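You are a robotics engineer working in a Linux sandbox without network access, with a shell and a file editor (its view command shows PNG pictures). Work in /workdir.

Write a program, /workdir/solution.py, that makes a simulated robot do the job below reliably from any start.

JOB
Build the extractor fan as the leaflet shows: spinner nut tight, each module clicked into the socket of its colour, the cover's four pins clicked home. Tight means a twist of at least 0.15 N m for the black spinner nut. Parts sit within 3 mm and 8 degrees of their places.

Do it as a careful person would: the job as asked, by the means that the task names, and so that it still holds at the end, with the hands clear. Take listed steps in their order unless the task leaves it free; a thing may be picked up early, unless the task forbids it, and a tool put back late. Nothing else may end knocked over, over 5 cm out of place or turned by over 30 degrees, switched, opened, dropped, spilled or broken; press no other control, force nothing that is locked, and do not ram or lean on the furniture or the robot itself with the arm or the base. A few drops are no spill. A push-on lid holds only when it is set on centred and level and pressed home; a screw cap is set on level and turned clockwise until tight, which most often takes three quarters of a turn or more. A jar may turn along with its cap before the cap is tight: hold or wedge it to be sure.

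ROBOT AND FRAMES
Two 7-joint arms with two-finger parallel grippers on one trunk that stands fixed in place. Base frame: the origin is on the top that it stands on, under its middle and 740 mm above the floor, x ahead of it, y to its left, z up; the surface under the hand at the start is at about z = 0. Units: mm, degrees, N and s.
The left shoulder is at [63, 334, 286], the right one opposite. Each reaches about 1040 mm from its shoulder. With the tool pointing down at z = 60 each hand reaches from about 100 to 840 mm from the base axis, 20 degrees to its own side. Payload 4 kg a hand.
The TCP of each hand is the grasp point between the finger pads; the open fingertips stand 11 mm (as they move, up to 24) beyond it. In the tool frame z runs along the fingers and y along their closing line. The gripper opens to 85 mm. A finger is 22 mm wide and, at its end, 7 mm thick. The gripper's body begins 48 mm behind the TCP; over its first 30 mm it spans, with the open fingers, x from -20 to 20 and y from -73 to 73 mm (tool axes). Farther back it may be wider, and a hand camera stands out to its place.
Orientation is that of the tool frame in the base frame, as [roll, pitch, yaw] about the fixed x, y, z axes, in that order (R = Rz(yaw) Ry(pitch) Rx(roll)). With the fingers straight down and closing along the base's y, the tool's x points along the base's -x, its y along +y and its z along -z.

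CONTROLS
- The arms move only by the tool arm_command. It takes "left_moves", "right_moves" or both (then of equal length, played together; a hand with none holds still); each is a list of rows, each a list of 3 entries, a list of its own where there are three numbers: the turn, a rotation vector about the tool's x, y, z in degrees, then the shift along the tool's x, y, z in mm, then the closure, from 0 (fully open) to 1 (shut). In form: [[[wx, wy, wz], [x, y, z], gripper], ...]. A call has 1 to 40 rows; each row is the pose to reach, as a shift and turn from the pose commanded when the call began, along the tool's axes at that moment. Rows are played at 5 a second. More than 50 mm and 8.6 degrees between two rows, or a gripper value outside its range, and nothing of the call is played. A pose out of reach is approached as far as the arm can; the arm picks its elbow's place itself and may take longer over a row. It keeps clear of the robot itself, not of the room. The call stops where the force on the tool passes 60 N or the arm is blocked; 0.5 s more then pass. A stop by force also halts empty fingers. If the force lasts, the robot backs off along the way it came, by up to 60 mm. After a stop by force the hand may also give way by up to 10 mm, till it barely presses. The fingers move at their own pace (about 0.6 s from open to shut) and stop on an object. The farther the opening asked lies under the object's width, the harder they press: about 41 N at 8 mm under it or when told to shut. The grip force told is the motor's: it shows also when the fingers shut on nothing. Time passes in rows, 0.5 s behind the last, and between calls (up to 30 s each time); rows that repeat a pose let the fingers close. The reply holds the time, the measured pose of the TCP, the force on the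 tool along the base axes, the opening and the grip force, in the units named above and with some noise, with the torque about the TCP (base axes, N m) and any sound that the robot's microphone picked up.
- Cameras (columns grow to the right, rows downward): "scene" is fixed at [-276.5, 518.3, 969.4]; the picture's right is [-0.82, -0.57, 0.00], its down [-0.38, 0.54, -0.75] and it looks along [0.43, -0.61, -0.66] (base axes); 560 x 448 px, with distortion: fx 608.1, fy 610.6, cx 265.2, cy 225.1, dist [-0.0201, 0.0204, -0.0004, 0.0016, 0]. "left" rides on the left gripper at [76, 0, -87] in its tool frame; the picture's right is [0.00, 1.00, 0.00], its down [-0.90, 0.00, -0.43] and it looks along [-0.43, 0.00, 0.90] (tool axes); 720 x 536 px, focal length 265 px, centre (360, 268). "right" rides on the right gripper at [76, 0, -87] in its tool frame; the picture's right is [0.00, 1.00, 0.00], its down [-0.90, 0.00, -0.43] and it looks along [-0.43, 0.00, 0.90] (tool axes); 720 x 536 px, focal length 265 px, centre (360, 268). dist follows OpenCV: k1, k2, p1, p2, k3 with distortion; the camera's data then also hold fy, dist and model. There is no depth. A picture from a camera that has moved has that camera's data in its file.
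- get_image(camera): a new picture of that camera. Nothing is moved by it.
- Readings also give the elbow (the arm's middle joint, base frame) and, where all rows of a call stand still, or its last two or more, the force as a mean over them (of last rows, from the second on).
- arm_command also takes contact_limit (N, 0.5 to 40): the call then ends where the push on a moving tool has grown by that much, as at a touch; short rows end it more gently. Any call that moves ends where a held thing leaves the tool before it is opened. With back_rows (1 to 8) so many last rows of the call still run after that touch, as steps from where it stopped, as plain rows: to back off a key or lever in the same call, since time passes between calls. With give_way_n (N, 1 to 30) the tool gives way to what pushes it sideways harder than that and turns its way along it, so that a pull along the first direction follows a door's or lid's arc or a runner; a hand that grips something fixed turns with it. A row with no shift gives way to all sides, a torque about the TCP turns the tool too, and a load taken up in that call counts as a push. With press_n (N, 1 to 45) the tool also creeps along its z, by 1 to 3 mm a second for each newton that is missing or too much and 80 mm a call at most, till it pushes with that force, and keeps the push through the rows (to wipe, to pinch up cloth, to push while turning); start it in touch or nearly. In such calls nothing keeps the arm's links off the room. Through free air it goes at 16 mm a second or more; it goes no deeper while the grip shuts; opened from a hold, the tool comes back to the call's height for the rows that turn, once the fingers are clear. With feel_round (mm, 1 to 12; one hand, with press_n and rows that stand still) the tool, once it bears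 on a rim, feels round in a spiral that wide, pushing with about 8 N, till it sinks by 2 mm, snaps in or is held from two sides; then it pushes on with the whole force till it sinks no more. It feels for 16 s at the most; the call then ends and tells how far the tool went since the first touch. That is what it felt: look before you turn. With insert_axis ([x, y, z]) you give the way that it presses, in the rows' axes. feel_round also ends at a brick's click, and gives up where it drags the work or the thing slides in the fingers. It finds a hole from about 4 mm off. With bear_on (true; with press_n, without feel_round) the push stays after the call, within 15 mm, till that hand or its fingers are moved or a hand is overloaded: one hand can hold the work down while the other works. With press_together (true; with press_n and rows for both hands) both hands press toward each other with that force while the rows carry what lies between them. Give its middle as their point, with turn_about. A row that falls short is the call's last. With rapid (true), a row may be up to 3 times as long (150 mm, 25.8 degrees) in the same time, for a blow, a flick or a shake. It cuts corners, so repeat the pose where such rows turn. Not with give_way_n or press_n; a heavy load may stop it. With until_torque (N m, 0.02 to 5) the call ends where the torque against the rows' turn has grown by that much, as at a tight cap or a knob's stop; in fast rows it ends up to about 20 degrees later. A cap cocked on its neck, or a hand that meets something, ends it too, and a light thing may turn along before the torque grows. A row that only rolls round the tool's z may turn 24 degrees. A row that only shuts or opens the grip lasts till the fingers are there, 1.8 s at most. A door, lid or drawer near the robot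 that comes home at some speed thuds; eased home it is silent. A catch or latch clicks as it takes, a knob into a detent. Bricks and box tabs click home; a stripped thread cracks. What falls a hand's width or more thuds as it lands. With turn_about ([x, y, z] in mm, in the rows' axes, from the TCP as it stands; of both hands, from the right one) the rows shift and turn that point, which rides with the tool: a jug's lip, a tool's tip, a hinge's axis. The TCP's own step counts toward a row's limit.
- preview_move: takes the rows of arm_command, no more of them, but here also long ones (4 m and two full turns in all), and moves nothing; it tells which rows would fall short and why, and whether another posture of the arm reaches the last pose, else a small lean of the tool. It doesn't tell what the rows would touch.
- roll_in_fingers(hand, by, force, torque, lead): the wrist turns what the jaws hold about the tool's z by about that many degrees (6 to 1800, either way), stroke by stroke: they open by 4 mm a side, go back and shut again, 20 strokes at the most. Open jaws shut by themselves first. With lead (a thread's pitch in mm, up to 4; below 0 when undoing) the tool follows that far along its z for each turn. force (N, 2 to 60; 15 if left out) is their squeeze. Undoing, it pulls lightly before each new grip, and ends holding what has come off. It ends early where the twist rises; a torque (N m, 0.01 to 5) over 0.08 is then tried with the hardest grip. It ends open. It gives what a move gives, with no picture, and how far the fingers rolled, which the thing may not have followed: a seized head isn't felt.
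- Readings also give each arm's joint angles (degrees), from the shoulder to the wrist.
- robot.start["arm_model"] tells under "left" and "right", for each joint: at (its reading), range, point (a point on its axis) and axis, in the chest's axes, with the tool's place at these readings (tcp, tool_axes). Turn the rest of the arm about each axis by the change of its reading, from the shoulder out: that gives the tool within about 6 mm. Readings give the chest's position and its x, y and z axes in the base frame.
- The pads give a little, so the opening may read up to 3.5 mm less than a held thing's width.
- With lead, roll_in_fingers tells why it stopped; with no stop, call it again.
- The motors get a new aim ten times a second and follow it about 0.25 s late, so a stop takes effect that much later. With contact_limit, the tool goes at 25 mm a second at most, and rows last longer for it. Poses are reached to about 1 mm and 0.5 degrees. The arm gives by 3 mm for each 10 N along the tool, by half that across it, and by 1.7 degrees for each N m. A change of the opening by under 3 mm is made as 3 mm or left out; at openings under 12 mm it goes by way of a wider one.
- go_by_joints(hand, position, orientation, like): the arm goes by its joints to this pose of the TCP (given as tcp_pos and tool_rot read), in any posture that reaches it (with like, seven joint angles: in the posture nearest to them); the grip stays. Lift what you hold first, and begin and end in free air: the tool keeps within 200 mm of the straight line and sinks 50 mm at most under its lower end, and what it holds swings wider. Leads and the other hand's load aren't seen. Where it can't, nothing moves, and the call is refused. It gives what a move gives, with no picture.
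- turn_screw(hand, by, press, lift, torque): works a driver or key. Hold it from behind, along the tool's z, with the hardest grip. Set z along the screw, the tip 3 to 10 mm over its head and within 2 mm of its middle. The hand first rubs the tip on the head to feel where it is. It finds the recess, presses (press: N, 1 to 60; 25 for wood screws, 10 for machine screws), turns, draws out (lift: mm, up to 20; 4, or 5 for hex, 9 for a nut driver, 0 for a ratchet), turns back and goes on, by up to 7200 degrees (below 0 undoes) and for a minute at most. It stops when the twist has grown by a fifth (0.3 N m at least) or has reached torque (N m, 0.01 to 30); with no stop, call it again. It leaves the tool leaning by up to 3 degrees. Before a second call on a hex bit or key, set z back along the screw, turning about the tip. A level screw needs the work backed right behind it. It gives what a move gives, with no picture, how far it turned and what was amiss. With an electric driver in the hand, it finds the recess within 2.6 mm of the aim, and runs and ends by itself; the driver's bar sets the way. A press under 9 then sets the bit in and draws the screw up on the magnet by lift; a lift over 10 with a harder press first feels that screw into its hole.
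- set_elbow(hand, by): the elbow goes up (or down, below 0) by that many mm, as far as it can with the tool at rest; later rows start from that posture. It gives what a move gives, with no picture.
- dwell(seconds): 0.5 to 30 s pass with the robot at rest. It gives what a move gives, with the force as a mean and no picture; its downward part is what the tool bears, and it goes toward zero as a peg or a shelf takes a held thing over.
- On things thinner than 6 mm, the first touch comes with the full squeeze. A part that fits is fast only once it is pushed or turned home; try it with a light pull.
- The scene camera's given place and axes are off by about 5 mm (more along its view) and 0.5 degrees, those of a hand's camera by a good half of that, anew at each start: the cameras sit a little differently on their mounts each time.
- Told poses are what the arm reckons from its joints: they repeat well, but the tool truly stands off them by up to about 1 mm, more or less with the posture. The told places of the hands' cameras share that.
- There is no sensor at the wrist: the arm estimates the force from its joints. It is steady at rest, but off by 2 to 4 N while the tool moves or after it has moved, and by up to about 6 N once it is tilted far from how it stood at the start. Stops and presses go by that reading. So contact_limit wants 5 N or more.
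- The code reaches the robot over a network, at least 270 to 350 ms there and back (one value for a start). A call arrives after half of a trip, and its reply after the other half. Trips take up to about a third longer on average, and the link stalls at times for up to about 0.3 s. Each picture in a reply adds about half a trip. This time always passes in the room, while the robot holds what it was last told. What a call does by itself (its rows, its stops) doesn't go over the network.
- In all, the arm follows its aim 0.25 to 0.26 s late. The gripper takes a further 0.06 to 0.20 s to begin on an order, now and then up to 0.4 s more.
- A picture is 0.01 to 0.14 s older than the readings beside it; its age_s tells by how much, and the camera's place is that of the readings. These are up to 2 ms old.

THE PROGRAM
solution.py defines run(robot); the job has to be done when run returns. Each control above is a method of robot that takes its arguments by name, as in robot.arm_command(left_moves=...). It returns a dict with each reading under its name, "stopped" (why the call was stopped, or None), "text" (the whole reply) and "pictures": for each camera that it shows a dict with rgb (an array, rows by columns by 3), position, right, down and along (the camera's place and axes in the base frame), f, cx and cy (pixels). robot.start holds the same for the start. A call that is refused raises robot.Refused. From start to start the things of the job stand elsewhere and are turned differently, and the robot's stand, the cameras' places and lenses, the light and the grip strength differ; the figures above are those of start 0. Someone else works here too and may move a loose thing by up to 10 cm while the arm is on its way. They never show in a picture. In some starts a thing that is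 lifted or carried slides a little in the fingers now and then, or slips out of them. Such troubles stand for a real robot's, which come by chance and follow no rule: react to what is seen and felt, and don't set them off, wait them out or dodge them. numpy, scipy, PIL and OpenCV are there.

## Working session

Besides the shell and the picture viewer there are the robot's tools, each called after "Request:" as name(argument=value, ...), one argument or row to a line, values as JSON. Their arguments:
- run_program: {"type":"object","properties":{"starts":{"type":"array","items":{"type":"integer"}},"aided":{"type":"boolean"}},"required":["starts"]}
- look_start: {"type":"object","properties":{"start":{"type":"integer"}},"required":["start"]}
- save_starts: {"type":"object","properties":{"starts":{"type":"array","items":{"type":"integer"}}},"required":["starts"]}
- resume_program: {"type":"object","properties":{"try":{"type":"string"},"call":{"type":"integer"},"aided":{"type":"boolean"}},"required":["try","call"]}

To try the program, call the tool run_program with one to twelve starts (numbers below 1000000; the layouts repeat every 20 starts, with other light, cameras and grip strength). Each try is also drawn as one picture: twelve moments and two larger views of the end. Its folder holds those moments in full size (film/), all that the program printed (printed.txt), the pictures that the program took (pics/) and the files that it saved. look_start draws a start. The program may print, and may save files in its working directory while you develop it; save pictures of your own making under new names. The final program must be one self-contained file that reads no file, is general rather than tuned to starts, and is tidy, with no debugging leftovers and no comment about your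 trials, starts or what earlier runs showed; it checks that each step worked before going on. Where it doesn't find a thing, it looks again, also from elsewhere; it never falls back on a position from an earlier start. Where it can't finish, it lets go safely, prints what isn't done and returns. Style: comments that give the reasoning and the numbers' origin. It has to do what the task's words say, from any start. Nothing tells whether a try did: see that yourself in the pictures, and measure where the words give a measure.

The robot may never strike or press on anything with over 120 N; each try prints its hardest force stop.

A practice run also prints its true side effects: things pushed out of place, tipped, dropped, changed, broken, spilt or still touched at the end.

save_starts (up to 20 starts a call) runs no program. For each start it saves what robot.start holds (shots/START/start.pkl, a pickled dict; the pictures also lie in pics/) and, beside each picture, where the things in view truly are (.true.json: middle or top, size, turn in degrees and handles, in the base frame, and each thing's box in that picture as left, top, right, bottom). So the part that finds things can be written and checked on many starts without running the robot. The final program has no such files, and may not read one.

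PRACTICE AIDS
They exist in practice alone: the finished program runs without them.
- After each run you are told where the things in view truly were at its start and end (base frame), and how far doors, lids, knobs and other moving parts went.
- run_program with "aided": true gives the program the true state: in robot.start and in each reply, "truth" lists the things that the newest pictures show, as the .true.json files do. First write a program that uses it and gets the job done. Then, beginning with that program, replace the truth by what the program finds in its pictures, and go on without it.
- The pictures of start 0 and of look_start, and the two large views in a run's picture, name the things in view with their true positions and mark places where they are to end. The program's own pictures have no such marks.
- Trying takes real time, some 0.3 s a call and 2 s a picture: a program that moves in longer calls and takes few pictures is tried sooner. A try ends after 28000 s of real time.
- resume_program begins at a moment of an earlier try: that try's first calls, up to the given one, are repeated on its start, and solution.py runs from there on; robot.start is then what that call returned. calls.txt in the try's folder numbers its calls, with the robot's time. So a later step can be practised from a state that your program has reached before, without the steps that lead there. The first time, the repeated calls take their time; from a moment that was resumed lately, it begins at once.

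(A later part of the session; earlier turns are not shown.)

```bash
cd /workdir; wc -l src/*.py; cat src/4_hand.py
```

```text
  141 src/1_geometry.py
  110 src/2_kit.py
  305 src/3_seeing.py
  247 src/4_hand.py
  700 src/5_job.py
 1503 total
# ---------------------------------------------------------------------------------------- hands

CAMERA = np.array([76, 0, -87])     # in the tool's frame
# Points on the underside of the camera, round the gripper's body and round the wrist.
BODY = np.array([*product((65, 100), (-45, 0, 45), [-70]),
                 *product((-50, 45), (-45, 0, 45), (-100, -140, -200, -310))])
WRIST = 309.5                       # from the TCP back to the wrist's centre (from arm_model)
REACH = (260, 715)                  # from shoulder to wrist, with the elbow 4 degrees off its stops
UPRIGHT = (-60, 47)                 # leaning farther at the board, the wrist or the camera meets it
HEADROOM = 330                      # well over the top of the leaflet, the tallest thing about
PLAIN = (0, 12, 0, 85, 0, 83, 0)    # joint angles: elbow up, fingers down, high in front of the shoulder


def tip_length(width):
    """How far the fingertips stand beyond the TCP: they swing on links 57 mm long."""
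    return np.sqrt(57.15 ** 2 - (width / 2 - 6.5) ** 2) - 33.4


def tool_pose(at, yaw, lean=0):
    """Fingers down, the camera opposite to the yaw's bearing; a lean lowers the camera."""
    return frame(at, (0, 0, yaw)) @ frame(turn=(0, 180 - lean, 0))


def finger_corners(width):
    """The convex pieces of both fingers in the tool's frame: pad, back, inner and outer link."""
    face, tip = width / 2, tip_length(width)
    pieces = [[(11, face, tip), (11, face + 8, tip), (11, face, tip - 38), (11, face + 8, tip - 38)],
              [(8, face + 8, tip - 6), (8, face + 14, tip - 10), (15, face + 8, -48), (15, face + 31, -40)],
              [(20, face, tip - 40), (20, face + 16, tip - 40), (20, 0, -55), (20, 30, -55)],
              [(14, face + 8, tip - 52), (14, face + 26, tip - 47), (14, 50, -88), (14, 73, -78)]]
    return [np.array([(i * x, side * y, z) for x, y, z in piece for i in (-1, 1)])
            for piece in pieces for side in (-1, 1)]


def hand_points(width):
    """Points all over the fingers, and on the rest of the hand, in the tool's frame."""
    midpoints = [(piece[:, None] + piece)[np.triu_indices(8)] / 2 for piece in finger_corners(width)]
    return np.vstack([BODY, *midpoints])


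def lean_against(held):
    """The tool's lean when what it holds is upright."""
    return np.degrees(np.arctan2(-held[0, 2], -held[2, 2]))


def grips(part):
    """The ways to hold a part across its axis with the closing line level: (cost, tool pose, width)."""
    first = bearing(part.pose[2]) if part.round and part.fallen else 0
    leans = (-50, -45, -35, -15, 0, 15, 35, 40) if part.fallen else (0, 10, 20, -10, 30, -20)
    for lean, turn in product(leans, range(0, 360, 15 if part.round else 90)):
        side, width = spun(part.pose, first + turn), part.widths[turn // 90 % len(part.widths)]
        against = wrap(lean + np.degrees(np.arctan2(-side[2, 0], side[2, 2])))
        if abs(side[2, 1]) > 0.45:
            continue
        # A leaning finger dips with one corner; the part then sits 4 mm nearer to that corner.
        height = part.waist if part.fallen else part.grip + 7 * abs(np.sin(np.radians(against)))
        tips = side @ frame((0, 0, height), (0, 180 - against, 0))
        pose = tips @ frame((-4 * np.sign(lean), 0, -tip_length(width)))
        futile = UPRIGHT[1] < against < -UPRIGHT[0]      # nearly enough to stand it up
        yield abs(against) / 3 + 30 * abs(side[2, 1]) + 12 * futile, pose, width


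class Hand:
    """One arm with its gripper and camera."""

    def __init__(self, robot, side):
        self.robot, self.side = robot, side
        self.model = model = robot.start['arm_model'][side]
        self.chest = frame(robot.start['chest position'])
        self.shoulder = apply(self.chest, (*model['point'][0][:2], 0))
        self.outward = np.sign(self.shoulder[1])
        # +1 if the last joint's reading grows with the tool's yaw
        self.sense = -np.sign(np.dot(model['axis'][6], model['tool_axes'][2]))
        self.mount, self.tint = np.eye(4), None
        self.closure = 0.0
        self.load = self.held = None    # the part in the fingers, and its pose in the tool's frame
        self.heard = ''
        self.balked = []                # poses that the arm failed to reach
        self.read(robot.start)

    def call(self, control, **arguments):
        try:
            return getattr(self.robot, control)(**arguments)
        except self.robot.Refused as refusal:
            raise Setback(f'{control} was refused: {refusal}') from None

    def read(self, reply, aim=None):
        """Takes in a reply; aim is the pose that the call commanded, where that is known."""
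        self.pose = frame(reply[f'{self.side}_tcp_pos'])
        self.pose[:3, :3] = Rotation.from_euler('xyz', reply[f'{self.side}_tool_rot'],
                                                degrees=True).as_matrix()
        # Rows count from the commanded pose, which isn't told. The true one scatters round it by
        # 0.3 mm and stays behind it under a push; a stop brings the two together again.
        miss = np.eye(4) if aim is None else inv(self.pose) @ aim
        keep = 0.7 if norm(miss[:3, 3]) < 1.5 else 0 if reply['stopped'] else 1
        self.aim = self.pose @ frame(keep * miss[:3, 3], keep * turn_of(miss))
        self.width = reply[f'{self.side}_grip_width']
        self.joints = reply[f'{self.side}_joint angles']
        self.heard += reply.get('heard') or ''
        stopped = reply['stopped'] or ''
        if self.load and ('left the tool' in stopped or self.width < min(self.load.widths) - 5):
            lost, self.load = self.load, None
            # It is looked for under the hand, standing as it stood before.
            lost.pose = frame((*(self.pose @ self.held - lost.pose)[:2, 3], 0)) @ lost.pose
            raise Setback(f'the {lost.name} slipped out of the fingers')
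        return stopped

    def bearing(self, point):
        return bearing(point[:2] - self.shoulder[:2])

    def rest(self, y):
        """An easy pose high over the table."""
        at = np.array([390, y, 280])
        return tool_pose(at, self.bearing(at) + 180)

    def pose_for(self, joints):
        """The tool's pose at some joint angles."""
        model, pose = self.model, self.chest
        for angle, at, point, axis in zip(joints, model['at'], model['point'], model['axis']):
            pose = pose @ frame(point, np.multiply(axis, angle - at)) @ inv(frame(point))
        tool = frame(model['tcp'])
        tool[:3, :3] = np.transpose(model['tool_axes'])
        return pose @ tool

    def above(self, pose, height):
        """A pose, raised if need be until neither the hand nor its load reaches below a height."""
        points = hand_points(self.width)
        if self.load:
            points = np.vstack([points, apply(self.held, self.load.shape.corners)])
        return raised(pose, max(0, height - apply(pose, points)[:, 2].min()))

    def strain(self, pose):
        """How awkward a pose is for this arm; infinite if it can't take it."""
        wrist = apply(pose, (0, 0, -WRIST))
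        # The last joint is at its middle with the camera turned away from the shoulder.
        twist = abs(wrap(yaw_of(pose) - self.bearing(wrist) - 180))
        reach, from_other_arm = norm(wrist - self.shoulder), norm(wrist[:2] - self.shoulder[:2] * (1, -1))
        by_trunk = wrist[0] < self.shoulder[0] + 40
        if twist > 135 or by_trunk or from_other_arm < 150 or not REACH[0] < reach < REACH[1]:
            return np.inf
        # Folded up, stretched out or near the other arm, it swings its elbow far to move.
        awkward = (2 * (1 - ramp(reach, REACH[0], REACH[0] + 70)) + 8 * ramp(reach, REACH[1] - 50, REACH[1])
                   + 3 * (1 - ramp(from_other_arm, 150, 200)))
        failures = sum(near(pose, other, 60, angle) for other in self.balked for angle in (35, 181))
        return (twist / 90) ** 2 + awkward + 3 * failures

    def play(self, poses, **options):
        """Plays poses as rows, 20 a call so that none turns by half a circle. Tells why it stopped."""
        for first in range(0, len(poses), 20):
            batch = poses[first:first + 20]
            steps = [inv(self.aim) @ pose for pose in batch]
            rows = [[turn_of(step).tolist(), step[:3, 3].tolist(), self.closure] for step in steps]
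            reply = self.call('arm_command', **{f'{self.side}_moves': rows}, **options)
            stopped = self.read(reply, None if 'press_n' in options else batch[-1])
            if stopped:
                return stopped
            if not options and not near(self.pose, self.aim, 1.5, 1.5):
                self.aim = self.pose    # nothing pushes, so it stands where it is commanded to
                if not near(self.pose, batch[-1], 8, 5):
                    return 'it fell short'
        return ''

    def move(self, *goals, pace=40):
        """Goes through free air to the goals in straight lines, pace mm a row."""
        poses, here, joint = [], self.aim, self.joints[6]
        for goal in goals:
            # Turn the way round that keeps the last joint within its range.
            swing = wrap(self.bearing(goal[:3, 3]) - self.bearing(here[:3, 3]))
            turn = min(wrap(yaw_of(goal) - yaw_of(here)) + np.array([0, -360, 360]),
                       key=lambda angle: abs(joint + self.sense * (angle - swing)))
            joint += self.sense * (turn - swing)
            rest = turn_of(inv(here) @ frame(turn=(0, 0, -turn)) @ goal)
            shift = goal[:3, 3] - here[:3, 3]
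            count = int(max(norm(shift) / pace, (abs(turn) + norm(rest)) / 8)) + 1
            for share in np.arange(1, count + 1) / count:
                poses.append(frame(turn=(0, 0, share * turn)) @ here @ frame(turn=share * rest))
                poses[-1][:3, 3] = here[:3, 3] + share * shift
            here = goal
        stopped = self.play(poses + [here])
        if stopped:
            self.balked.append(here)
            raise Setback(f'the {self.side} hand did not arrive: {stopped}')

    def raise_elbow(self):
        """Left alone, the elbow drifts sideways from move to move until the shoulder meets its stops."""
        self.read(self.call('set_elbow', hand=self.side, by=200), self.aim)

    def unwind(self):
        """Takes the arm back into its plain posture if work close to the trunk has wound it up."""
        if abs(self.joints[2]) < 65 and abs(self.joints[4]) < 120:
            return
        with suppress(Setback):     # with a joint at its end, it gets only part of the way
            self.move(self.above(self.pose, HEADROOM), pace=25)
        # No straight line leads back. The joints go in turn: the arm, the wrist's rolls, then its bend.
        # While it rolls, the wrist is bent only a little, so that the hand sweeps a narrow cone.
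        roll, bend, last = self.joints[4], max(self.joints[5], -25), self.joints[6]
        for posture in ((*PLAIN[:4], roll, bend, last), (*PLAIN[:4], 0, bend, 0), PLAIN):
            steps = int(abs(np.subtract(posture, self.joints)).max() / 35) + 1
            for joints in np.linspace(self.joints, posture, steps + 1)[1:]:
                pose = self.above(self.pose_for(joints), HEADROOM)
                angles = Rotation.from_matrix(pose[:3, :3]).as_euler('xyz', degrees=True)
                with suppress(self.robot.Refused):      # the way to the next step may still be open
                    self.read(self.robot.go_by_joints(hand=self.side, position=pose[:3, 3].tolist(),
                                                      orientation=angles.tolist(), like=joints.tolist()))

    def rise(self, height, pace=10):
        self.move(raised(self.aim, height), pace=pace)

    def lower(self, depth, force, pace=2):
        """Goes straight down by depth, or until it bears on something with up to force."""
        count = min(int(abs(depth) / pace) + 1, 20)
        stopped = self.play([raised(self.aim, -depth * (k + 1) / count) for k in range(count)],
                            contact_limit=force)
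        if self.pose[2, 3] - self.aim[2, 3] > 1.5:  # ease off, or it would spring down as the fingers open
            self.play([self.pose])
        return stopped

    def open_to(self, width):
        self.load = None
        self.closure = float(np.clip(1 - width / 85, 0, 1))
        self.play([self.aim] * 2)

    def roll(self, by, **options):
        """Screws what lies between the jaws, which end open. Tells whether its twist stopped that."""
        self.load, stopped = None, ''
        while by >= 6 and not stopped:      # a call lasts a minute at the most
            reply = self.call('roll_in_fingers', hand=self.side, by=by, force=15, lead=THREAD_PITCH,
                              **options)
            stopped = self.read(reply)
            by -= max(reply.get('fingers rolled', 0), 30)
        self.closure = 1 - self.width / 85
        return 'twist' in stopped

    def look(self):
        fingers = Shape([('plain', corners) for corners in finger_corners(self.width)])
        view = View(self.call('get_image', camera=self.side)['pictures'][self.side], self.mount,
                    [(fingers, self.pose)])
        if self.tint is None:
            # The first picture is a wide one; its brighter parts are the grey table and white things.
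            logs = view.logs(view.rgb[:FINGER_ROW].reshape(-1, 3))
            logs = logs[logs.max(1) < np.log(260)]
            bright = logs[logs.mean(1) > np.median(logs.mean(1))]
            self.tint = np.median(bright - bright.mean(1, keepdims=True), axis=0)
        view.tint = self.tint
        return view
```

```bash
cd /workdir; sed -n 1,420p src/5_job.py
```

```text
# -------------------------------------------------------------------------------------- the job

GOOD = 0.6      # a thing counts as seen when this share of its outline lies on edges
TOUCH = 7       # N: the lightest push that stands out from the arm's own reading error
SPARE = 14      # the fingers open this much wider than what they go round
GIVE = 3.5      # the opening may read this much less than what is held
ATTEMPTS = 16   # for each part
SIDES = [(180, 25), (90, 25), (270, 25), (180, -35)]    # slanting views from all round: bearing, lean


def outside(corners, points):
    """How far each point lies outside the outline round some corners (below 0 inside)."""
    sides = ConvexHull(corners).equations
    return (points[..., :2] @ sides[:, :2].T + sides[:, 2]).max(-1)


def rectangle_round(points):
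    return cv2.boxPoints(cv2.minAreaRect(np.float32(points)))


class Scene:
    """What is known of the table, and the looking that it takes."""

    def __init__(self, robot):
        self.hands = [Hand(robot, 'left'), Hand(robot, 'right')]
        self.parts = kit()
        self.motor, self.impeller, self.nut, *_, self.cover = self.parts[:-len(POSTS)]
        self.housing = self.rack = None     # their poses
        self.board = None                   # its corners
        self.level = 9.0                    # the board's top; a guess until the housing is measured

    # ---- what stands where

    def things(self, but=None):
        """All that is known to stand about, as (shape, pose)."""
        things = [(HOUSING, self.housing), (RACK, self.rack)]
        for part in self.parts:
            carrier = next((hand for hand in self.hands if hand.load is part), None)
            if part is but:
                continue
            if carrier:
                things.append((part.shape, carrier.pose @ carrier.held))
            else:
                things.append((part.shape, part.pose if part.seat is None else self.housing @ part.seat))
        return [(shape, pose) for shape, pose in things if pose is not None]

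    def over_ground(self, points):
        """The points' heights over the board or, beside it, the table."""
        return points[:, 2] - np.where(outside(self.board, points) < 0, self.level, 0)

    def room(self, pose, width, but=None):
        """The gap that a hand has to all around it when it comes down to a pose."""
        points = apply(pose, hand_points(width))
        # The table is free from the board to the arms. What stands on the other sides isn't looked
        # at; it is taken to rise as steeply as the leaflet does.
        free = np.vstack([self.board, [(self.hands[0].shoulder[0], y) for y in self.board[:, 1]]])
        gaps = [(points[:, 2] / 2 + 16 - outside(free, points)).min(),
                self.over_ground(apply(pose, BODY)).min()]
        points = np.vstack([points + (0, 0, up) for up in (0, 15, 30)])
        return min(gaps + [shape.gap(apply(inv(where), points)) for shape, where in self.things(but)
                           if norm(where[:2, 3] - pose[:2, 3]) < 300])

    def place(self, part):
        """Where a part belongs. The shaft stands where the part before sits, within its play."""
        below = {self.impeller: self.motor, self.nut: self.impeller}.get(part)
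        at = apply(below.seat, (0, 0, below.height))[:2] if below else part.home[:2]
        return self.housing @ frame((*at, part.home[2]))

    def misfit(self, part):
        """How far a part is from its place: sideways, upward, and in degrees."""
        off = inv(self.place(part)) @ part.pose
        turn = abs(wrap(yaw_of(off), part.period)) if part.period else 0
        return norm(off[:2, 3]), off[2, 3], max(turn, tilt_of(off))

    def free_spot(self, part):
        """The place on the board with the most room round it."""
        places = PLAN_PLACES[::10, ::10].reshape(-1, 2)
        places = places[outside(self.board, places) < -40]
        others = [(shape, inv(pose)) for shape, pose in self.things(but=part)]
        return max(places, key=lambda at: min([-outside(self.board, at)] + [
            shape.gap(apply(back, [(*at, self.level + 10)])) for shape, back in others]))

    # ---- getting about

    def other(self, hand):
        return self.hands[hand is self.hands[0]]

    def make_way(self, hand, point):
        """Takes a hand off to its own side of a point; the robot doesn't keep the two hands apart."""
        if hand.outward * (hand.pose[1, 3] - point[1]) < 330:
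            y = np.clip(point[1] + hand.outward * 410, hand.shoulder[1] - 500, hand.shoulder[1] + 500)
            self.travel(hand, hand.rest(y), alone=False)

    def travel(self, hand, goal, alone=True, wary=False):
        """Takes a hand up, over everything and down to a goal; the other makes way first."""
        if alone:
            self.make_way(self.other(hand), min((goal[:3, 3], apply(goal, (0, 0, -WRIST))),
                                                key=lambda point: hand.outward * point[1]))
        clear = self.level + PLATE_HEIGHT + BUILT_HEIGHT + 10
        over = hand.above(goal, clear)
        if near(hand.above(hand.pose, clear), over, 6, 6):
            hand.move(goal, pace=25)
            return
        if abs(hand.joints[2]) > 25:
            hand.move(hand.above(hand.pose, clear), pace=25)
            hand.raise_elbow()
        hand.unwind()
        up = hand.above(hand.pose, clear)
        if not hand.load and not wary:
            hand.move(up, over, goal, pace=45)
            return
        hand.move(up, over, pace=25)
        if over[2, 3] > goal[2, 3] + 1 and hand.lower(over[2, 3] - goal[2, 3], 12, pace=5):
            hand.balked.append(goal)
            raise Setback(f'the {hand.side} hand met something on its way down')

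    def look_at(self, target, distance, hand=None, around=180, lean=0, only=False):
        """A view of a point from about the given side and lean, by the given hand if it can."""
        # The camera's axis slants back toward the fingers; along this ray the point shows above them.
        ray = np.array([-np.sin(np.radians(9)), 0, np.cos(np.radians(9))])
        target, ways = np.asarray(target, float), []
        for one, turn, extra, farther in product([hand] if only else self.hands, range(-90, 91, 30),
                                                 range(-30, 31, 10), (1, 1.2, 1.5)):
            pose = tool_pose(target, one.bearing(target) + around + turn, np.clip(lean + extra, -45, 40))
            pose = pose @ frame(-farther * distance * ray - CAMERA)
            reluctance = 5 * (one is not hand) if hand else norm(one.pose[:2, 3] - target[:2]) / 250
            ways.append((one.strain(pose) + abs(turn) / 25 + abs(extra) / 7 + 10 * farther + reluctance,
                         one, pose))
        for cost, one, pose in sorted(ways, key=lambda way: way[0]):
            if cost < np.inf and (self.board is None or self.room(pose, 60) > 5):
                try:
                    self.travel(one, pose)
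                except Setback:
                    if not near(one.pose, pose, 30, 20):    # a picture from nearly there does as well
                        raise
                return one.look()
        raise Setback(f'no hand can look at {target.round()}')

    # ---- finding the housing

    def track(self, *views, leeway=5):
        """Updates the housing's pose, for it slides a little whenever it is worked on."""
        shape, within = (HOUSING, np.eye(4)) if self.cover.seat is None else (COVER, self.cover.seat)
        others = [thing for thing in self.things() if thing[0] not in (shape, HOUSING)]
        match = fit(shape, self.housing @ within, views, (leeway, leeway, 1, 0, 0, 4),
                    (2 * leeway, 1.2 * leeway, 0.6 * leeway, 2), others)
        if match.support < GOOD:
            raise Setback('the housing is not where it was')
        self.housing = match.pose @ inv(within)

    def find_housing(self):
        """Searches the table in front of both arms."""
        for around, y in product((180, 110), (-200, 100, -450)):
            view = self.look_at((300, y, 0), 400, around=around)
            guess = spot_housing(view, self.level + PLATE_HEIGHT)
            if guess is not None:
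                match = fit(HOUSING, guess, [view], (8, 8, 4, 0, 0, 5), (8, 5, 3, 2))
                if match.support > GOOD:
                    self.housing = match.pose
                    return
        raise Setback('the housing was not found')

    def calibrate(self, hand):
        """Finds how the camera sits on its mount: seen from all sides, the housing must agree."""
        views = [self.look_at(self.housing[:3, 3], 200, hand, around, lean, only=True)
                 for around, lean in ((265, 0), (180, 25), (95, 0))]
        match = fit(HOUSING, self.housing, views, (8, 8, 5, 0, 0, 4), (10, 6, 4, 3, 2, 2),
                    mount=(3, 3, 5, 0.4, 0.4, 0.4))
        if match.support < GOOD:
            raise Setback(f'the {hand.side} camera could not be calibrated')
        hand.mount, self.housing = hand.mount @ match.mount, match.pose
        self.level = self.housing[2, 3] - PLATE_HEIGHT

    def survey(self):
        """Finds the housing and the board, calibrates both cameras and notes where the parts are."""
        self.find_housing()
        views = []
        for hand in self.hands:
            self.calibrate(hand)
            views.append(self.look_at(self.housing[:3, 3] + (0, hand.outward * 190, 0), 300, hand))
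        self.board = rectangle_round(spot_board(views, self.level))
        for view in views:
            self.note(view, self.parts)
        if self.cover.pose is not None:     # it may hide one end of the board
            self.board = rectangle_round([*self.board, *apply(self.cover.pose, COVER.corners)[:, :2]])
        self.search(self.parts)
        row = [part.pose[:2, 3] for part in self.parts if part.shape is PIN and part.pose is not None]
        if len(row) == len(POSTS):      # the rack runs along the pins
            along = max((pin - row[0] for pin in row), key=norm)
            self.rack = frame((*np.mean(row, axis=0), self.level), (0, 0, bearing(along)))

    # ---- finding the parts

    def recognise(self, view, part, expected=None):
        """The part's pose if a view shows it standing on the board or in the rack, or None."""
        shape, level = (PIN_IN_RACK, self.level + 2) if part.shape is PIN else (part.shape, self.level)
        others = [thing for thing in self.things(but=part)
                  if thing[0] is not RACK or shape is not PIN_IN_RACK]
        best, found = -np.inf, None
        for guess in spot_part(view, part, level, outside(self.board, PLAN_PLACES) < 10):
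            if any(other.gap(apply(inv(where) @ guess, [part.middle])) < 3 for other, where in others):
                continue
            close = [thing for thing in others if norm(thing[1][:2, 3] - guess[:2, 3]) < 200]
            match = fit(shape, guess, [view], (6, 6, 1, 0, 0, 15), (8, 6, 4, 2.5, 2), close)
            # The pins are all alike; the one meant is the nearest.
            score = match.support - (0 if expected is None else norm((guess - expected)[:2, 3]) / 100)
            if (match.shown > 0.6 and match.support > GOOD + 0.1 and score > best
                    and view.shows_colour(shape, match.pose, close, part.colour)):
                best, found = score, match.pose
        return found

    def plausibility(self, views, part, match, others):
        """How well a part's fitted pose agrees with the views and with what it can rest on."""
        corners, tilt = apply(match.pose, part.shape.corners), tilt_of(match.pose)
        placed = norm((match.pose - self.place(part))[:2, 3]) < 12
        gaps = [self.over_ground(corners).min()]
        for other, where in others:     # it can reach into another thing only at a hole for it
            gap = other.gap(apply(inv(where), corners))
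            gaps.append(max(gap, 0) if tilt < 35 and (placed or other is RACK) else gap)
        score = match.overall * min(1, 0.5 + match.shown) - 0.04 * max(0, abs(min(gaps)) - 2)
        # Its two ends look much alike, so it counts that it stands upright, or as it was left.
        score += 0.05 * (tilt < 10)
        if part.pose is not None and norm((part.pose - match.pose)[:2, 3]) < 25:
            score += 0.1 * (part.pose[:3, 2] @ match.pose[:3, 2] > 0.8)
        if not part.round:      # a module
            score += 0.2 * lettering(views, part, match.pose)
        return score

    def make_out(self, views, part, region):
        """How sure it is that several views show the part, any way up in a region, and its pose."""
        others = self.things(but=part)
        guesses = [raised(self.place(part), up) for up in {0, part.loose, part.entry}]
        if part is self.cover:
            guesses += [guess for view, pose in product(views, [*guesses, frame((0, 0, self.level))])
                        for guess in spot_part(view, part, pose[2, 3], region)]
        else:
            levels = np.arange(6, self.level + PLATE_HEIGHT + BUILT_HEIGHT, 8)
            guesses += spot_fallen(views, part, levels, region)
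        if part.pose is not None:
            guesses.append(part.pose)
        twins = [apply(where, part.middle) for other, where in others if other is part.shape]
        best, found = 0, None
        for guess in guesses:
            middle = apply(guess, part.middle)
            if not plan_value(region, middle) or any(norm(twin - middle) < 14 for twin in twins):
                continue
            close = [thing for thing in others if norm(thing[1][:2, 3] - guess[:2, 3]) < 170]
            match = fit(part.shape, guess, views, (5, 5, 5, 10, 10, 20), (9, 6, 3.5, 2), close,
                        frame(middle))
            score = self.plausibility(views, part, match, close)
            if score > best and sum(view.shows_colour(part.shape, match.pose, close, part.colour)
                                    for view in views) > 1:
                best, found = score, match.pose
        return best, found

    def examine(self, part):
        """Makes out from all sides how a part lies that has been handled. Gives the region looked at."""
        target = apply(part.pose, part.middle)
        if norm(target[:2] - self.housing[:2, 3]) < 110:
            target[2] = max(target[2], self.housing[2, 3] + 20)
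        # One hand takes all the views, for the two arms disagree by a millimetre or two.
        hand = min(self.hands, key=lambda hand: norm(hand.shoulder - target))
        views = []
        for side in SIDES:
            with suppress(Setback):     # close to the trunk, one side may be out of reach
                views.append(self.look_at(target, 190 + part.patches[0][1], hand, *side, only=True))
        if len(views) < len(SIDES) - 1:
            raise Setback(f'the {part.name} cannot be seen from enough sides')
        region = norm(PLAN_PLACES - target[:2], axis=-1) < 90
        score, pose = self.make_out(views, part, region)
        part.pose = pose if score > GOOD else None
        return region

    def note(self, view, parts):
        for part in parts:
            if part.pose is None:
                part.pose = self.recognise(view, part)

    def search(self, parts):
        """Looks over the whole board for missing parts, stretch by stretch. Gives each stretch's views."""
        middle = self.board.mean(0)
        length = max(np.diff(self.board[:3], axis=0), key=norm)
        stretches = {share: [] for share in (-0.35, 0, 0.35)}
        for (around, lean), share in product(SIDES, stretches):
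            if any(part.pose is None for part in parts):
                view = self.look_at((*(middle + share * length), self.level), 300, None, around, lean / 2)
                stretches[share].append(view)
                self.note(view, parts)
        return stretches.values()

    def sight(self, part):
        """Finds a part anew, for it may have been moved or have fallen. Gives a close view of it."""
        unseen = outside(self.board, PLAN_PLACES) < 200
        for _ in range(4):
            stretches = self.search([part])
            if part.pose is None:
                part.upset = True
                _, part.pose = max((self.make_out(views, part, unseen) for views in stretches),
                                   key=lambda seen: seen[0])
            if part.pose is not None and part.upset:
                unseen &= ~self.examine(part)
            if part.pose is not None:
                expected = apply(part.pose, (0, 0, part.height))
                view = self.look_at(expected, 215, self.best_grip(part)[0], only=True)
                if part.upset:
                    return view
                part.pose = self.recognise(view, part, part.pose)
                if part.pose is not None and norm(part.pose[:2, 3] - expected[:2]) < 50:
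                    return view
        raise Setback(f'the {part.name} was not found')

    def inspect(self, hand, *parts):
        """Measures from two viewpoints how parts sit in their places."""
        top = apply(self.place(parts[0]), (0, 0, parts[0].height))
        at_hand = norm(hand.pose[:2, 3] - top[:2]) < 30
        views = [hand.look() if at_hand else self.look_at(top, 190, hand, around=240),
                 self.look_at(top, 190, hand, lean=15)]
        if self.cover not in parts:
            self.track(*views)
        for part in parts:
            others = [] if part is self.cover else self.things(but=part)
            match = fit(part.shape, part.pose, views, (2, 2, 3, 2, 2, 8), (9, 6, 4, 2.5, 2), others)
            if match.support < GOOD - 0.1:
                raise Setback(f'the {part.name} is not seen in its place')
            part.pose = match.pose


class Job(Scene):
    """The handwork."""

    # ---- choosing a grip

    def ways_in(self, part, held):
        """The tool poses that put a held part in its place. It keeps its turn as far as it can."""
        place = self.place(part)
        if part.period:
            off = yaw_of(part.pose) - yaw_of(place)
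            lead = 2.5 * (part is self.impeller)    # the nut will drag it back by about as much
            return [spun(place, off - wrap(off, part.period) + lead) @ inv(held)]
        return [spun(place, yaw) @ inv(held) for yaw in range(0, 360, 15)]

    def ways_down(self, part, held, spot):
        """The tool poses that stand a held part on a spot of the board, or else lay it on its side."""
        lean = lean_against(held)
        if part.shape is PIN or not UPRIGHT[0] < lean < UPRIGHT[1]:
            lean = np.clip(lean - np.copysign(90, lean), -55, 40)
        points = np.vstack([apply(held, part.shape.corners), *finger_corners(max(part.widths))])
        poses = [tool_pose((*spot, 0), yaw, lean) for yaw in range(0, 360, 15)]
        return [raised(pose, self.level - apply(pose, points)[:, 2].min()) for pose in poses]

    def weigh_grips(self, part, pose, spot):
        """The best way to take a part from a pose to its place or, if fallen, a spot: (cost, grip)."""
        there, best = replace(part, pose=pose), (np.inf, None)
        for (cost, grip, width), hand in product(sorted(grips(there), key=lambda way: way[0]), self.hands):
            held = inv(grip) @ pose
            cost += hand.strain(grip)
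            if cost < best[0]:
                cost += max(0, 8 - self.room(grip, width + SPARE, but=part)) ** 2 / 4
            if cost < best[0]:
                ways = self.ways_in(there, held) if there.goes_in(held) else self.ways_down(part, held, spot)
                cost += min(map(hand.strain, ways))
            if cost < best[0]:
                best = (cost, (hand, grip, width))
        return best

    def best_grip(self, part):
        """The hand, tool pose and width by which a part is best taken."""
        _, way = self.weigh_grips(part, part.pose, self.free_spot(part) if part.fallen else None)
        if way is None:
            raise Setback(f'the {part.name} is out of reach')
        return way

    def awkwardness(self, hand, pose):
        """How ill a tool pose suits a hand with its load."""
        return hand.strain(pose) + max(0, 8 - self.room(pose, hand.width + SPARE, hand.load))

    def best_way_down(self, hand):
        """The tool pose that leaves the held part where and how it is easiest to take up again."""
        def cost(way):
            next_grip, _ = self.weigh_grips(part, way @ hand.held, spot)
            return self.awkwardness(hand, way) + min(next_grip, 1000)

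        part, spot = hand.load, self.free_spot(hand.load)
        if part.shape is PIN and not part.fallen:       # back into the hole that it came from
            return min((spun(part.pose, yaw) @ inv(hand.held) for yaw in range(0, 360, 15)), key=cost)
        return min(self.ways_down(part, hand.held, spot), key=cost)

    # ---- taking and leaving

    def take(self, part, view):
        """Grips a part that a view has just shown, and lifts it. Gives the hand that holds it."""
        hand, grip, width = self.best_grip(part)
        self.make_way(self.other(hand), self.housing[:3, 3])
        within = inv(part.pose) @ grip
        hover = (apply(part.pose, part.shape.corners)[:, 2].max() + 15
                 - apply(grip, np.vstack(finger_corners(width)))[:, 2].min())
        hand.closure = 1 - (width + SPARE) / 85
        self.travel(hand, raised(grip, hover), wary=part.upset)     # it may have fallen into a corner
        views, others = [view, hand.look()], self.things(but=part)
        shape, axes = part.shape, frame(apply(part.pose, part.middle))
        if shape is PIN and not part.fallen:
            shape, others = PIN_IN_RACK, [thing for thing in others if thing[0] not in (RACK, COVER)]
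        match = fit(shape, part.pose, views, (3, 3, 1, 0, 0, 5), others=others, axes=axes)
        if match.support < GOOD - 0.2:      # from so near, glare and the hand's shadow take some edges
            raise Setback(f'the {part.name} is no longer where it was seen')
        part.pose = fit(shape, match.pose, views[1:], (1, 1, 0, 0, 0, 2), (3, 2), others, axes).pose
        grip = part.pose @ within
        hand.move(raised(grip, hover - 8), pace=6)
        # The tips must pass the middle of a round thing that lies on its side, or it squirts out.
        hand.lower(hand.pose[2, 3] - grip[2, 3] + 4 * (part.fallen and part.round), TOUCH, pace=4)
        part.upset = True
        if hand.pose[2, 3] > grip[2, 3] + 3:
            hand.balked.append(grip)
            raise Setback(f'the fingers met something over the {part.name}')
        hand.open_to(0)
        if abs(hand.width - width) > GIVE:
            raise Setback(f'the fingers closed on {hand.width:.0f} mm, not on the {part.name}')
        hand.load, hand.held, hand.heard = part, inv(hand.pose) @ part.pose, ''
        hand.held[1, 3] = 0     # the jaws have centred it
        hand.rise(22, pace=6)
```

```bash
cd /workdir; sed -n 420,700p src/5_job.py
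```

```text
        hand.rise(22, pace=6)
        return hand

    def let_go(self, hand):
        part = hand.load
        part.pose = hand.pose @ hand.held
        hand.open_to(hand.width + SPARE)
        hand.rise(part.height - part.grip + 22)

    def set_down(self, hand):
        self.travel(hand, raised(self.best_way_down(hand), 22))
        hand.lower(27, TOUCH)
        self.let_go(hand)

    # ---- setting a part in

    def check_load(self, hand, view):
        """Measures how the part lies in the fingers now: it may have slid or swung between the pads."""
        def fitted(leeway, reaches):
            return fit(part.shape, guess, [view], (*leeway, twist), reaches, self.things(but=part), pads)

        part, guess = hand.load, hand.pose @ hand.held
        pads = tool_pose(apply(hand.pose, (0, 0, tip_length(hand.width) - 4)), yaw_of(hand.pose))
        twist = 0 if not part.period else 5 if part.round else 1
        match = fitted((0.5, 0.5, 0.4, 0, 0), (3, 2))
        # One picture can't tell lower from farther ahead, but things slide down, not sideways or up.
        slid = fitted((0.4, 0.4, 2, 0, 0), (9, 6, 4, 2.5, 2))
        if slid.pose[2, 3] < guess[2, 3] - 1.5 and slid.support > match.support - 0.05:
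            match = slid
        # A part that stood upright was gripped just as planned, so a swing needs strong evidence.
        swung = fitted((3, 0.5, 3, 0.5, 5), (14, 9, 6, 4, 2.5, 2))
        if swung.support > match.support + (0 if part.fallen else 0.4):
            match = swung
        if match.support > GOOD:    # else, as with the black nut in shade, touch has to tell
            hand.held = inv(hand.pose) @ match.pose

    def set_in(self, hand):
        """Carries the held part to its place and lowers it until it rests there."""
        def goal(height):
            return raised(self.ways_in(part, hand.held)[way], height)

        def height():
            return (inv(self.place(part)) @ hand.pose @ hand.held)[2, 3]

        part = hand.load
        way = np.argmin([self.awkwardness(hand, raised(pose, part.loose))
                         for pose in self.ways_in(part, hand.held)])
        self.travel(hand, goal(part.entry + 14))
        for aside in [(0, 0), (0, 0), (1, 0), (-1, 0), (0, 1), (0, -1)]:
            for over in (6, 3):
                view = hand.look()
                self.check_load(hand, view)
                if part is not self.cover:      # the cover hides the housing, which was measured just before
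                    self.track(view)
                hand.move(frame((*aside, 0)) @ goal(part.entry + over), pace=6)
            hand.lower(height() - part.loose + 5, TOUCH)
            if part.loose + 2 < height() < (part.entry + part.loose) / 2:
                hand.lower(height() - part.loose + 10, 15)      # it is deep in its guide, but sticks
            if height() < part.loose + 2.5:
                return
            hand.rise(part.entry + 10 - height(), pace=6)
        raise Setback(f'the {part.name} does not go in')

    def press(self, part):
        """Presses a part home with shut fingertips, harder each time, until it has clicked."""
        def goal(yaw, lean):
            # Pressed a little toward the middle, the housing can't tip off its blocks.
            top = apply(self.housing, (*np.multiply(part.home[:2], 0.98), part.home[2] + part.height))
            return tool_pose(top, yaw, lean) @ frame((0, 0, -tip_length(0)))

        def cost(hand, yaw, lean):
            return hand.strain(goal(yaw, lean)) + lean + norm(hand.pose[:2, 3] - self.housing[:2, 3]) / 400

        ways = product(self.hands, yaw_of(self.housing) + np.arange(0, 360, 90), (0, 5))
        hand, *posture = min(ways, key=lambda way: cost(*way))
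        hand.closure, hand.heard = 1.0, ''
        self.travel(hand, raised(goal(*posture), part.loose + 15))
        self.track(hand.look())
        hand.move(raised(goal(*posture), part.loose + 4), pace=6)
        # One that has clicked in the fingers only needs seating.
        for force in (14,) if part.clicked else (22, 31, 40):
            # The arm gives by up to 0.6 mm for each newton.
            hand.lower(hand.pose[2, 3] - goal(*posture)[2, 3] + 0.7 * force, force)
            if part.clicked or 'snap' in hand.heard:
                break
        else:
            hand.play([hand.aim] * 10, press_n=45)
            hand.play([raised(hand.aim, 30)] * 2)   # so much of the way back only takes the push off
        part.clicked |= 'snap' in hand.heard
        part.pose = self.place(part)
        hand.rise(25)
        return hand

    # ---- the nut

    def run_down(self, hand):
        """Screws the held nut nearly home; a tight one would take the loose housing along."""
        self.nut.pose = raised(self.place(self.nut), 1.3)
        hand.roll((self.nut.loose - 0.9) / THREAD_PITCH * 360)
        hand.open_to(44)
        hand.rise(45)

    def true_up(self, hand):
        """Turns the impeller back into line, if the work on the nut has turned it."""
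        impeller = self.impeller
        turned = wrap(yaw_of(impeller.pose) - yaw_of(self.housing), impeller.period)
        if abs(turned) > 3:
            hub = apply(self.place(impeller), (0, 0, impeller.grip + tip_length(32)))
            hand.closure = 1 - 48 / 85
            self.travel(hand, raised(tool_pose(hub, hand.bearing(hub) + 180), 40))
            hand.lower(40, TOUCH, pace=4)
            hand.open_to(0)
            hand.move(spun(hand.aim, turned))       # the tool's z points down
            hand.open_to(48)
            hand.rise(45)

    def side_of(self, pose):
        """The bearing from the shaft to the body of a gripper at a pose."""
        return bearing(apply(pose, (0, 0, -100)) - self.housing[:3, 3])

    def post_grip(self, hand):
        """How a hand best holds the housing, in its frame: by a post, leaning away from the shaft."""
        def grip(post, askew):
            # At two thirds of the post's height, the lower corners of the fingers clear the plate.
            return tool_pose((*post, 24), bearing(post) + 180 + askew, 38) @ frame((0, 0, -12))

        def cost(post, askew):
            # Straight from outside and on its own side, it leaves the other hand the most room.
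            pose = self.housing @ grip(post, askew)
            return hand.strain(pose) + (abs(askew) + abs(wrap(self.side_of(pose) - 90 * hand.outward))) / 10

        return grip(*min(product(POSTS, range(-45, 46, 5)), key=lambda way: cost(*way)))

    def hold_housing(self, hand, grip):
        hand.closure = 1 - 36 / 85
        self.travel(hand, self.housing @ grip @ frame((0, 0, -60)), alone=False)
        self.track(hand.look())
        hand.move(self.housing @ grip @ frame((0, 0, -20)), pace=10)
        hand.move(self.housing @ grip, pace=6)
        hand.open_to(0)
        if abs(hand.width - 2 * POST_RADIUS) > GIVE:
            raise Setback('the post was not caught')

    def tighten(self):
        """Turns the nut tight, stroke by stroke, while the other hand holds the housing."""
        def grip(side):
            # The strokes run from this yaw 70 degrees on, with the camera away from the holder's side.
            top = apply(self.place(nut), (0, 0, nut.grip + max(height, 1) + tip_length(26)))
            return tool_pose(top, side - 35)

        nut, height = self.nut, 0
        hand = min(self.hands, key=lambda hand: hand.strain(grip(-90 * hand.outward)))
        holder = self.other(hand)
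        self.impeller.pose = self.housing @ self.impeller.seat
        self.inspect(hand, nut, self.impeller)
        height = self.misfit(nut)[1]
        self.true_up(hand)
        hold = self.post_grip(holder)
        side = self.side_of(self.housing @ hold)
        hand.closure = 1 - 44 / 85
        self.travel(hand, raised(grip(side), 70))
        self.hold_housing(holder, hold)
        self.track(hand.look())
        hand.move(raised(grip(side), 20), pace=10)
        tight = 0
        for _ in range(int((height + 3) / THREAD_PITCH * 360 / 70)):
            hand.move(grip(side), pace=6)
            # 0.4 N m leaves a margin over the 0.15 asked for; a second stop shows that it holds.
            tight = tight + 1 if hand.roll(70, torque=0.4) else 0
            height -= THREAD_PITCH * 70 / 360
            if tight == 2:
                break
        nut.pose = self.place(nut)
        hand.open_to(44)
        hand.rise(45)
        self.withdraw(holder)
        self.make_way(holder, self.housing[:3, 3])
        if not tight:
            raise Setback('the nut did not come tight')
        return hand

    # ---- the whole

    def bring(self, part, afresh):
        """Brings a part to its place. One that is there is left, unless afresh and it is still loose."""
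        if part is self.cover and not part.upset:
            self.track(self.look_at(self.housing[:3, 3], 200, self.hands[1]))
        view = self.sight(part)
        aside, height, turn = self.misfit(part)
        fast = part.loose and height < part.loose - 1.5     # pulling it would lift the whole fan
        if aside < 3 and height < part.loose + 2.5 and turn < 8 and (fast or not afresh):
            return self.hands[0]
        hand = self.take(part, view)
        if not part.goes_in(hand.held):
            raise Setback(f'the {part.name} has to be turned over first')
        self.set_in(hand)
        if part is self.nut:
            self.run_down(hand)
            return hand
        if part.loose and not part.fallen:
            hand.lower(part.loose + 8, 15)      # well within what the fingers hold by friction
        part.clicked = part.loose > 0 and 'snap' in hand.heard
        self.let_go(hand)
        return hand

    def fit_part(self, part, afresh):
        """Brings a part, fastens it and makes sure of it: by its click, or else by sight."""
        hand = None if part.clicked else self.bring(part, afresh)
        if part is self.nut:
            hand = self.tighten()
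        elif part.loose:
            hand = self.press(part)
        if not part.clicked:
            self.inspect(hand, part)
            aside, height, turn = self.misfit(part)
            off = np.hypot(aside, height)
            if off > 2.3 or turn > 6:       # a margin on the 3 mm and 8 degrees asked for
                raise Setback(f'the {part.name} sits {off:.1f} mm and {turn:.0f} degrees off')
        part.seat = inv(self.housing) @ part.pose
        if part is self.cover:      # from here on its holes stand for the posts
            part.seat = spun(frame(part.home), yaw_of(part.seat) - wrap(yaw_of(part.seat), 180))
            self.housing = part.pose @ inv(part.seat)

    def withdraw(self, hand):
        """Lets an empty hand out of whatever it has come against."""
        if hand.closure == 1 and hand.width > 3:
            hand.open_to(hand.width + 20)
        if hand.pose[2, 3] < self.level + PLATE_HEIGHT + BUILT_HEIGHT + 30:
            with suppress(Setback):     # where the arm can't go that far back, it can still go up
                hand.move(hand.pose @ frame((0, 0, -60)), pace=10)

    def recover(self):
        """Frees both hands after a setback and makes sure of the housing."""
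        for hand in self.hands:
            if not hand.load:
                self.withdraw(hand)
        for hand in sorted(self.hands, key=lambda hand: hand.load is not None):
            hand.unwind()
            if hand.load:
                self.set_down(hand)
        cover = self.cover
        if cover.seat is None and cover.pose is not None and norm((cover.pose - self.housing)[:2, 3]) < 120:
            return      # it hides the housing
        try:
            self.track(self.look_at(self.housing[:3, 3], 230), leeway=12)
        except Setback:
            self.find_housing()

    def persist(self, name, step):
        """Tries a step, which is told the attempt's number, until it works. Tells whether it did."""
        for attempt in range(ATTEMPTS):
            try:
                if attempt and self.board is not None:
                    self.recover()
                step(attempt)
                return True
            except Setback as setback:
                print(f'{name}: {setback}')
        return False

    def clear_hands(self):
        for hand in self.hands:
            if hand.load:
                self.set_down(hand)
            self.withdraw(hand)
        for hand in self.hands:
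            self.make_way(hand, self.housing[:3, 3])

    def build(self):
        if self.persist('survey', lambda attempt: self.survey()):
            for part in self.parts:
                if not self.persist(part.name, lambda attempt: self.fit_part(part, attempt % 2 == 0)):
                    break
                print(f'{part.name}: fitted')
            self.persist('clearing the hands', lambda attempt: self.clear_hands())
        left = [part.name for part in self.parts if part.seat is None]
        print(f'Not fitted: {", ".join(left)}.' if left else 'The fan is built.')


def run(robot):
    Job(robot).build()
```

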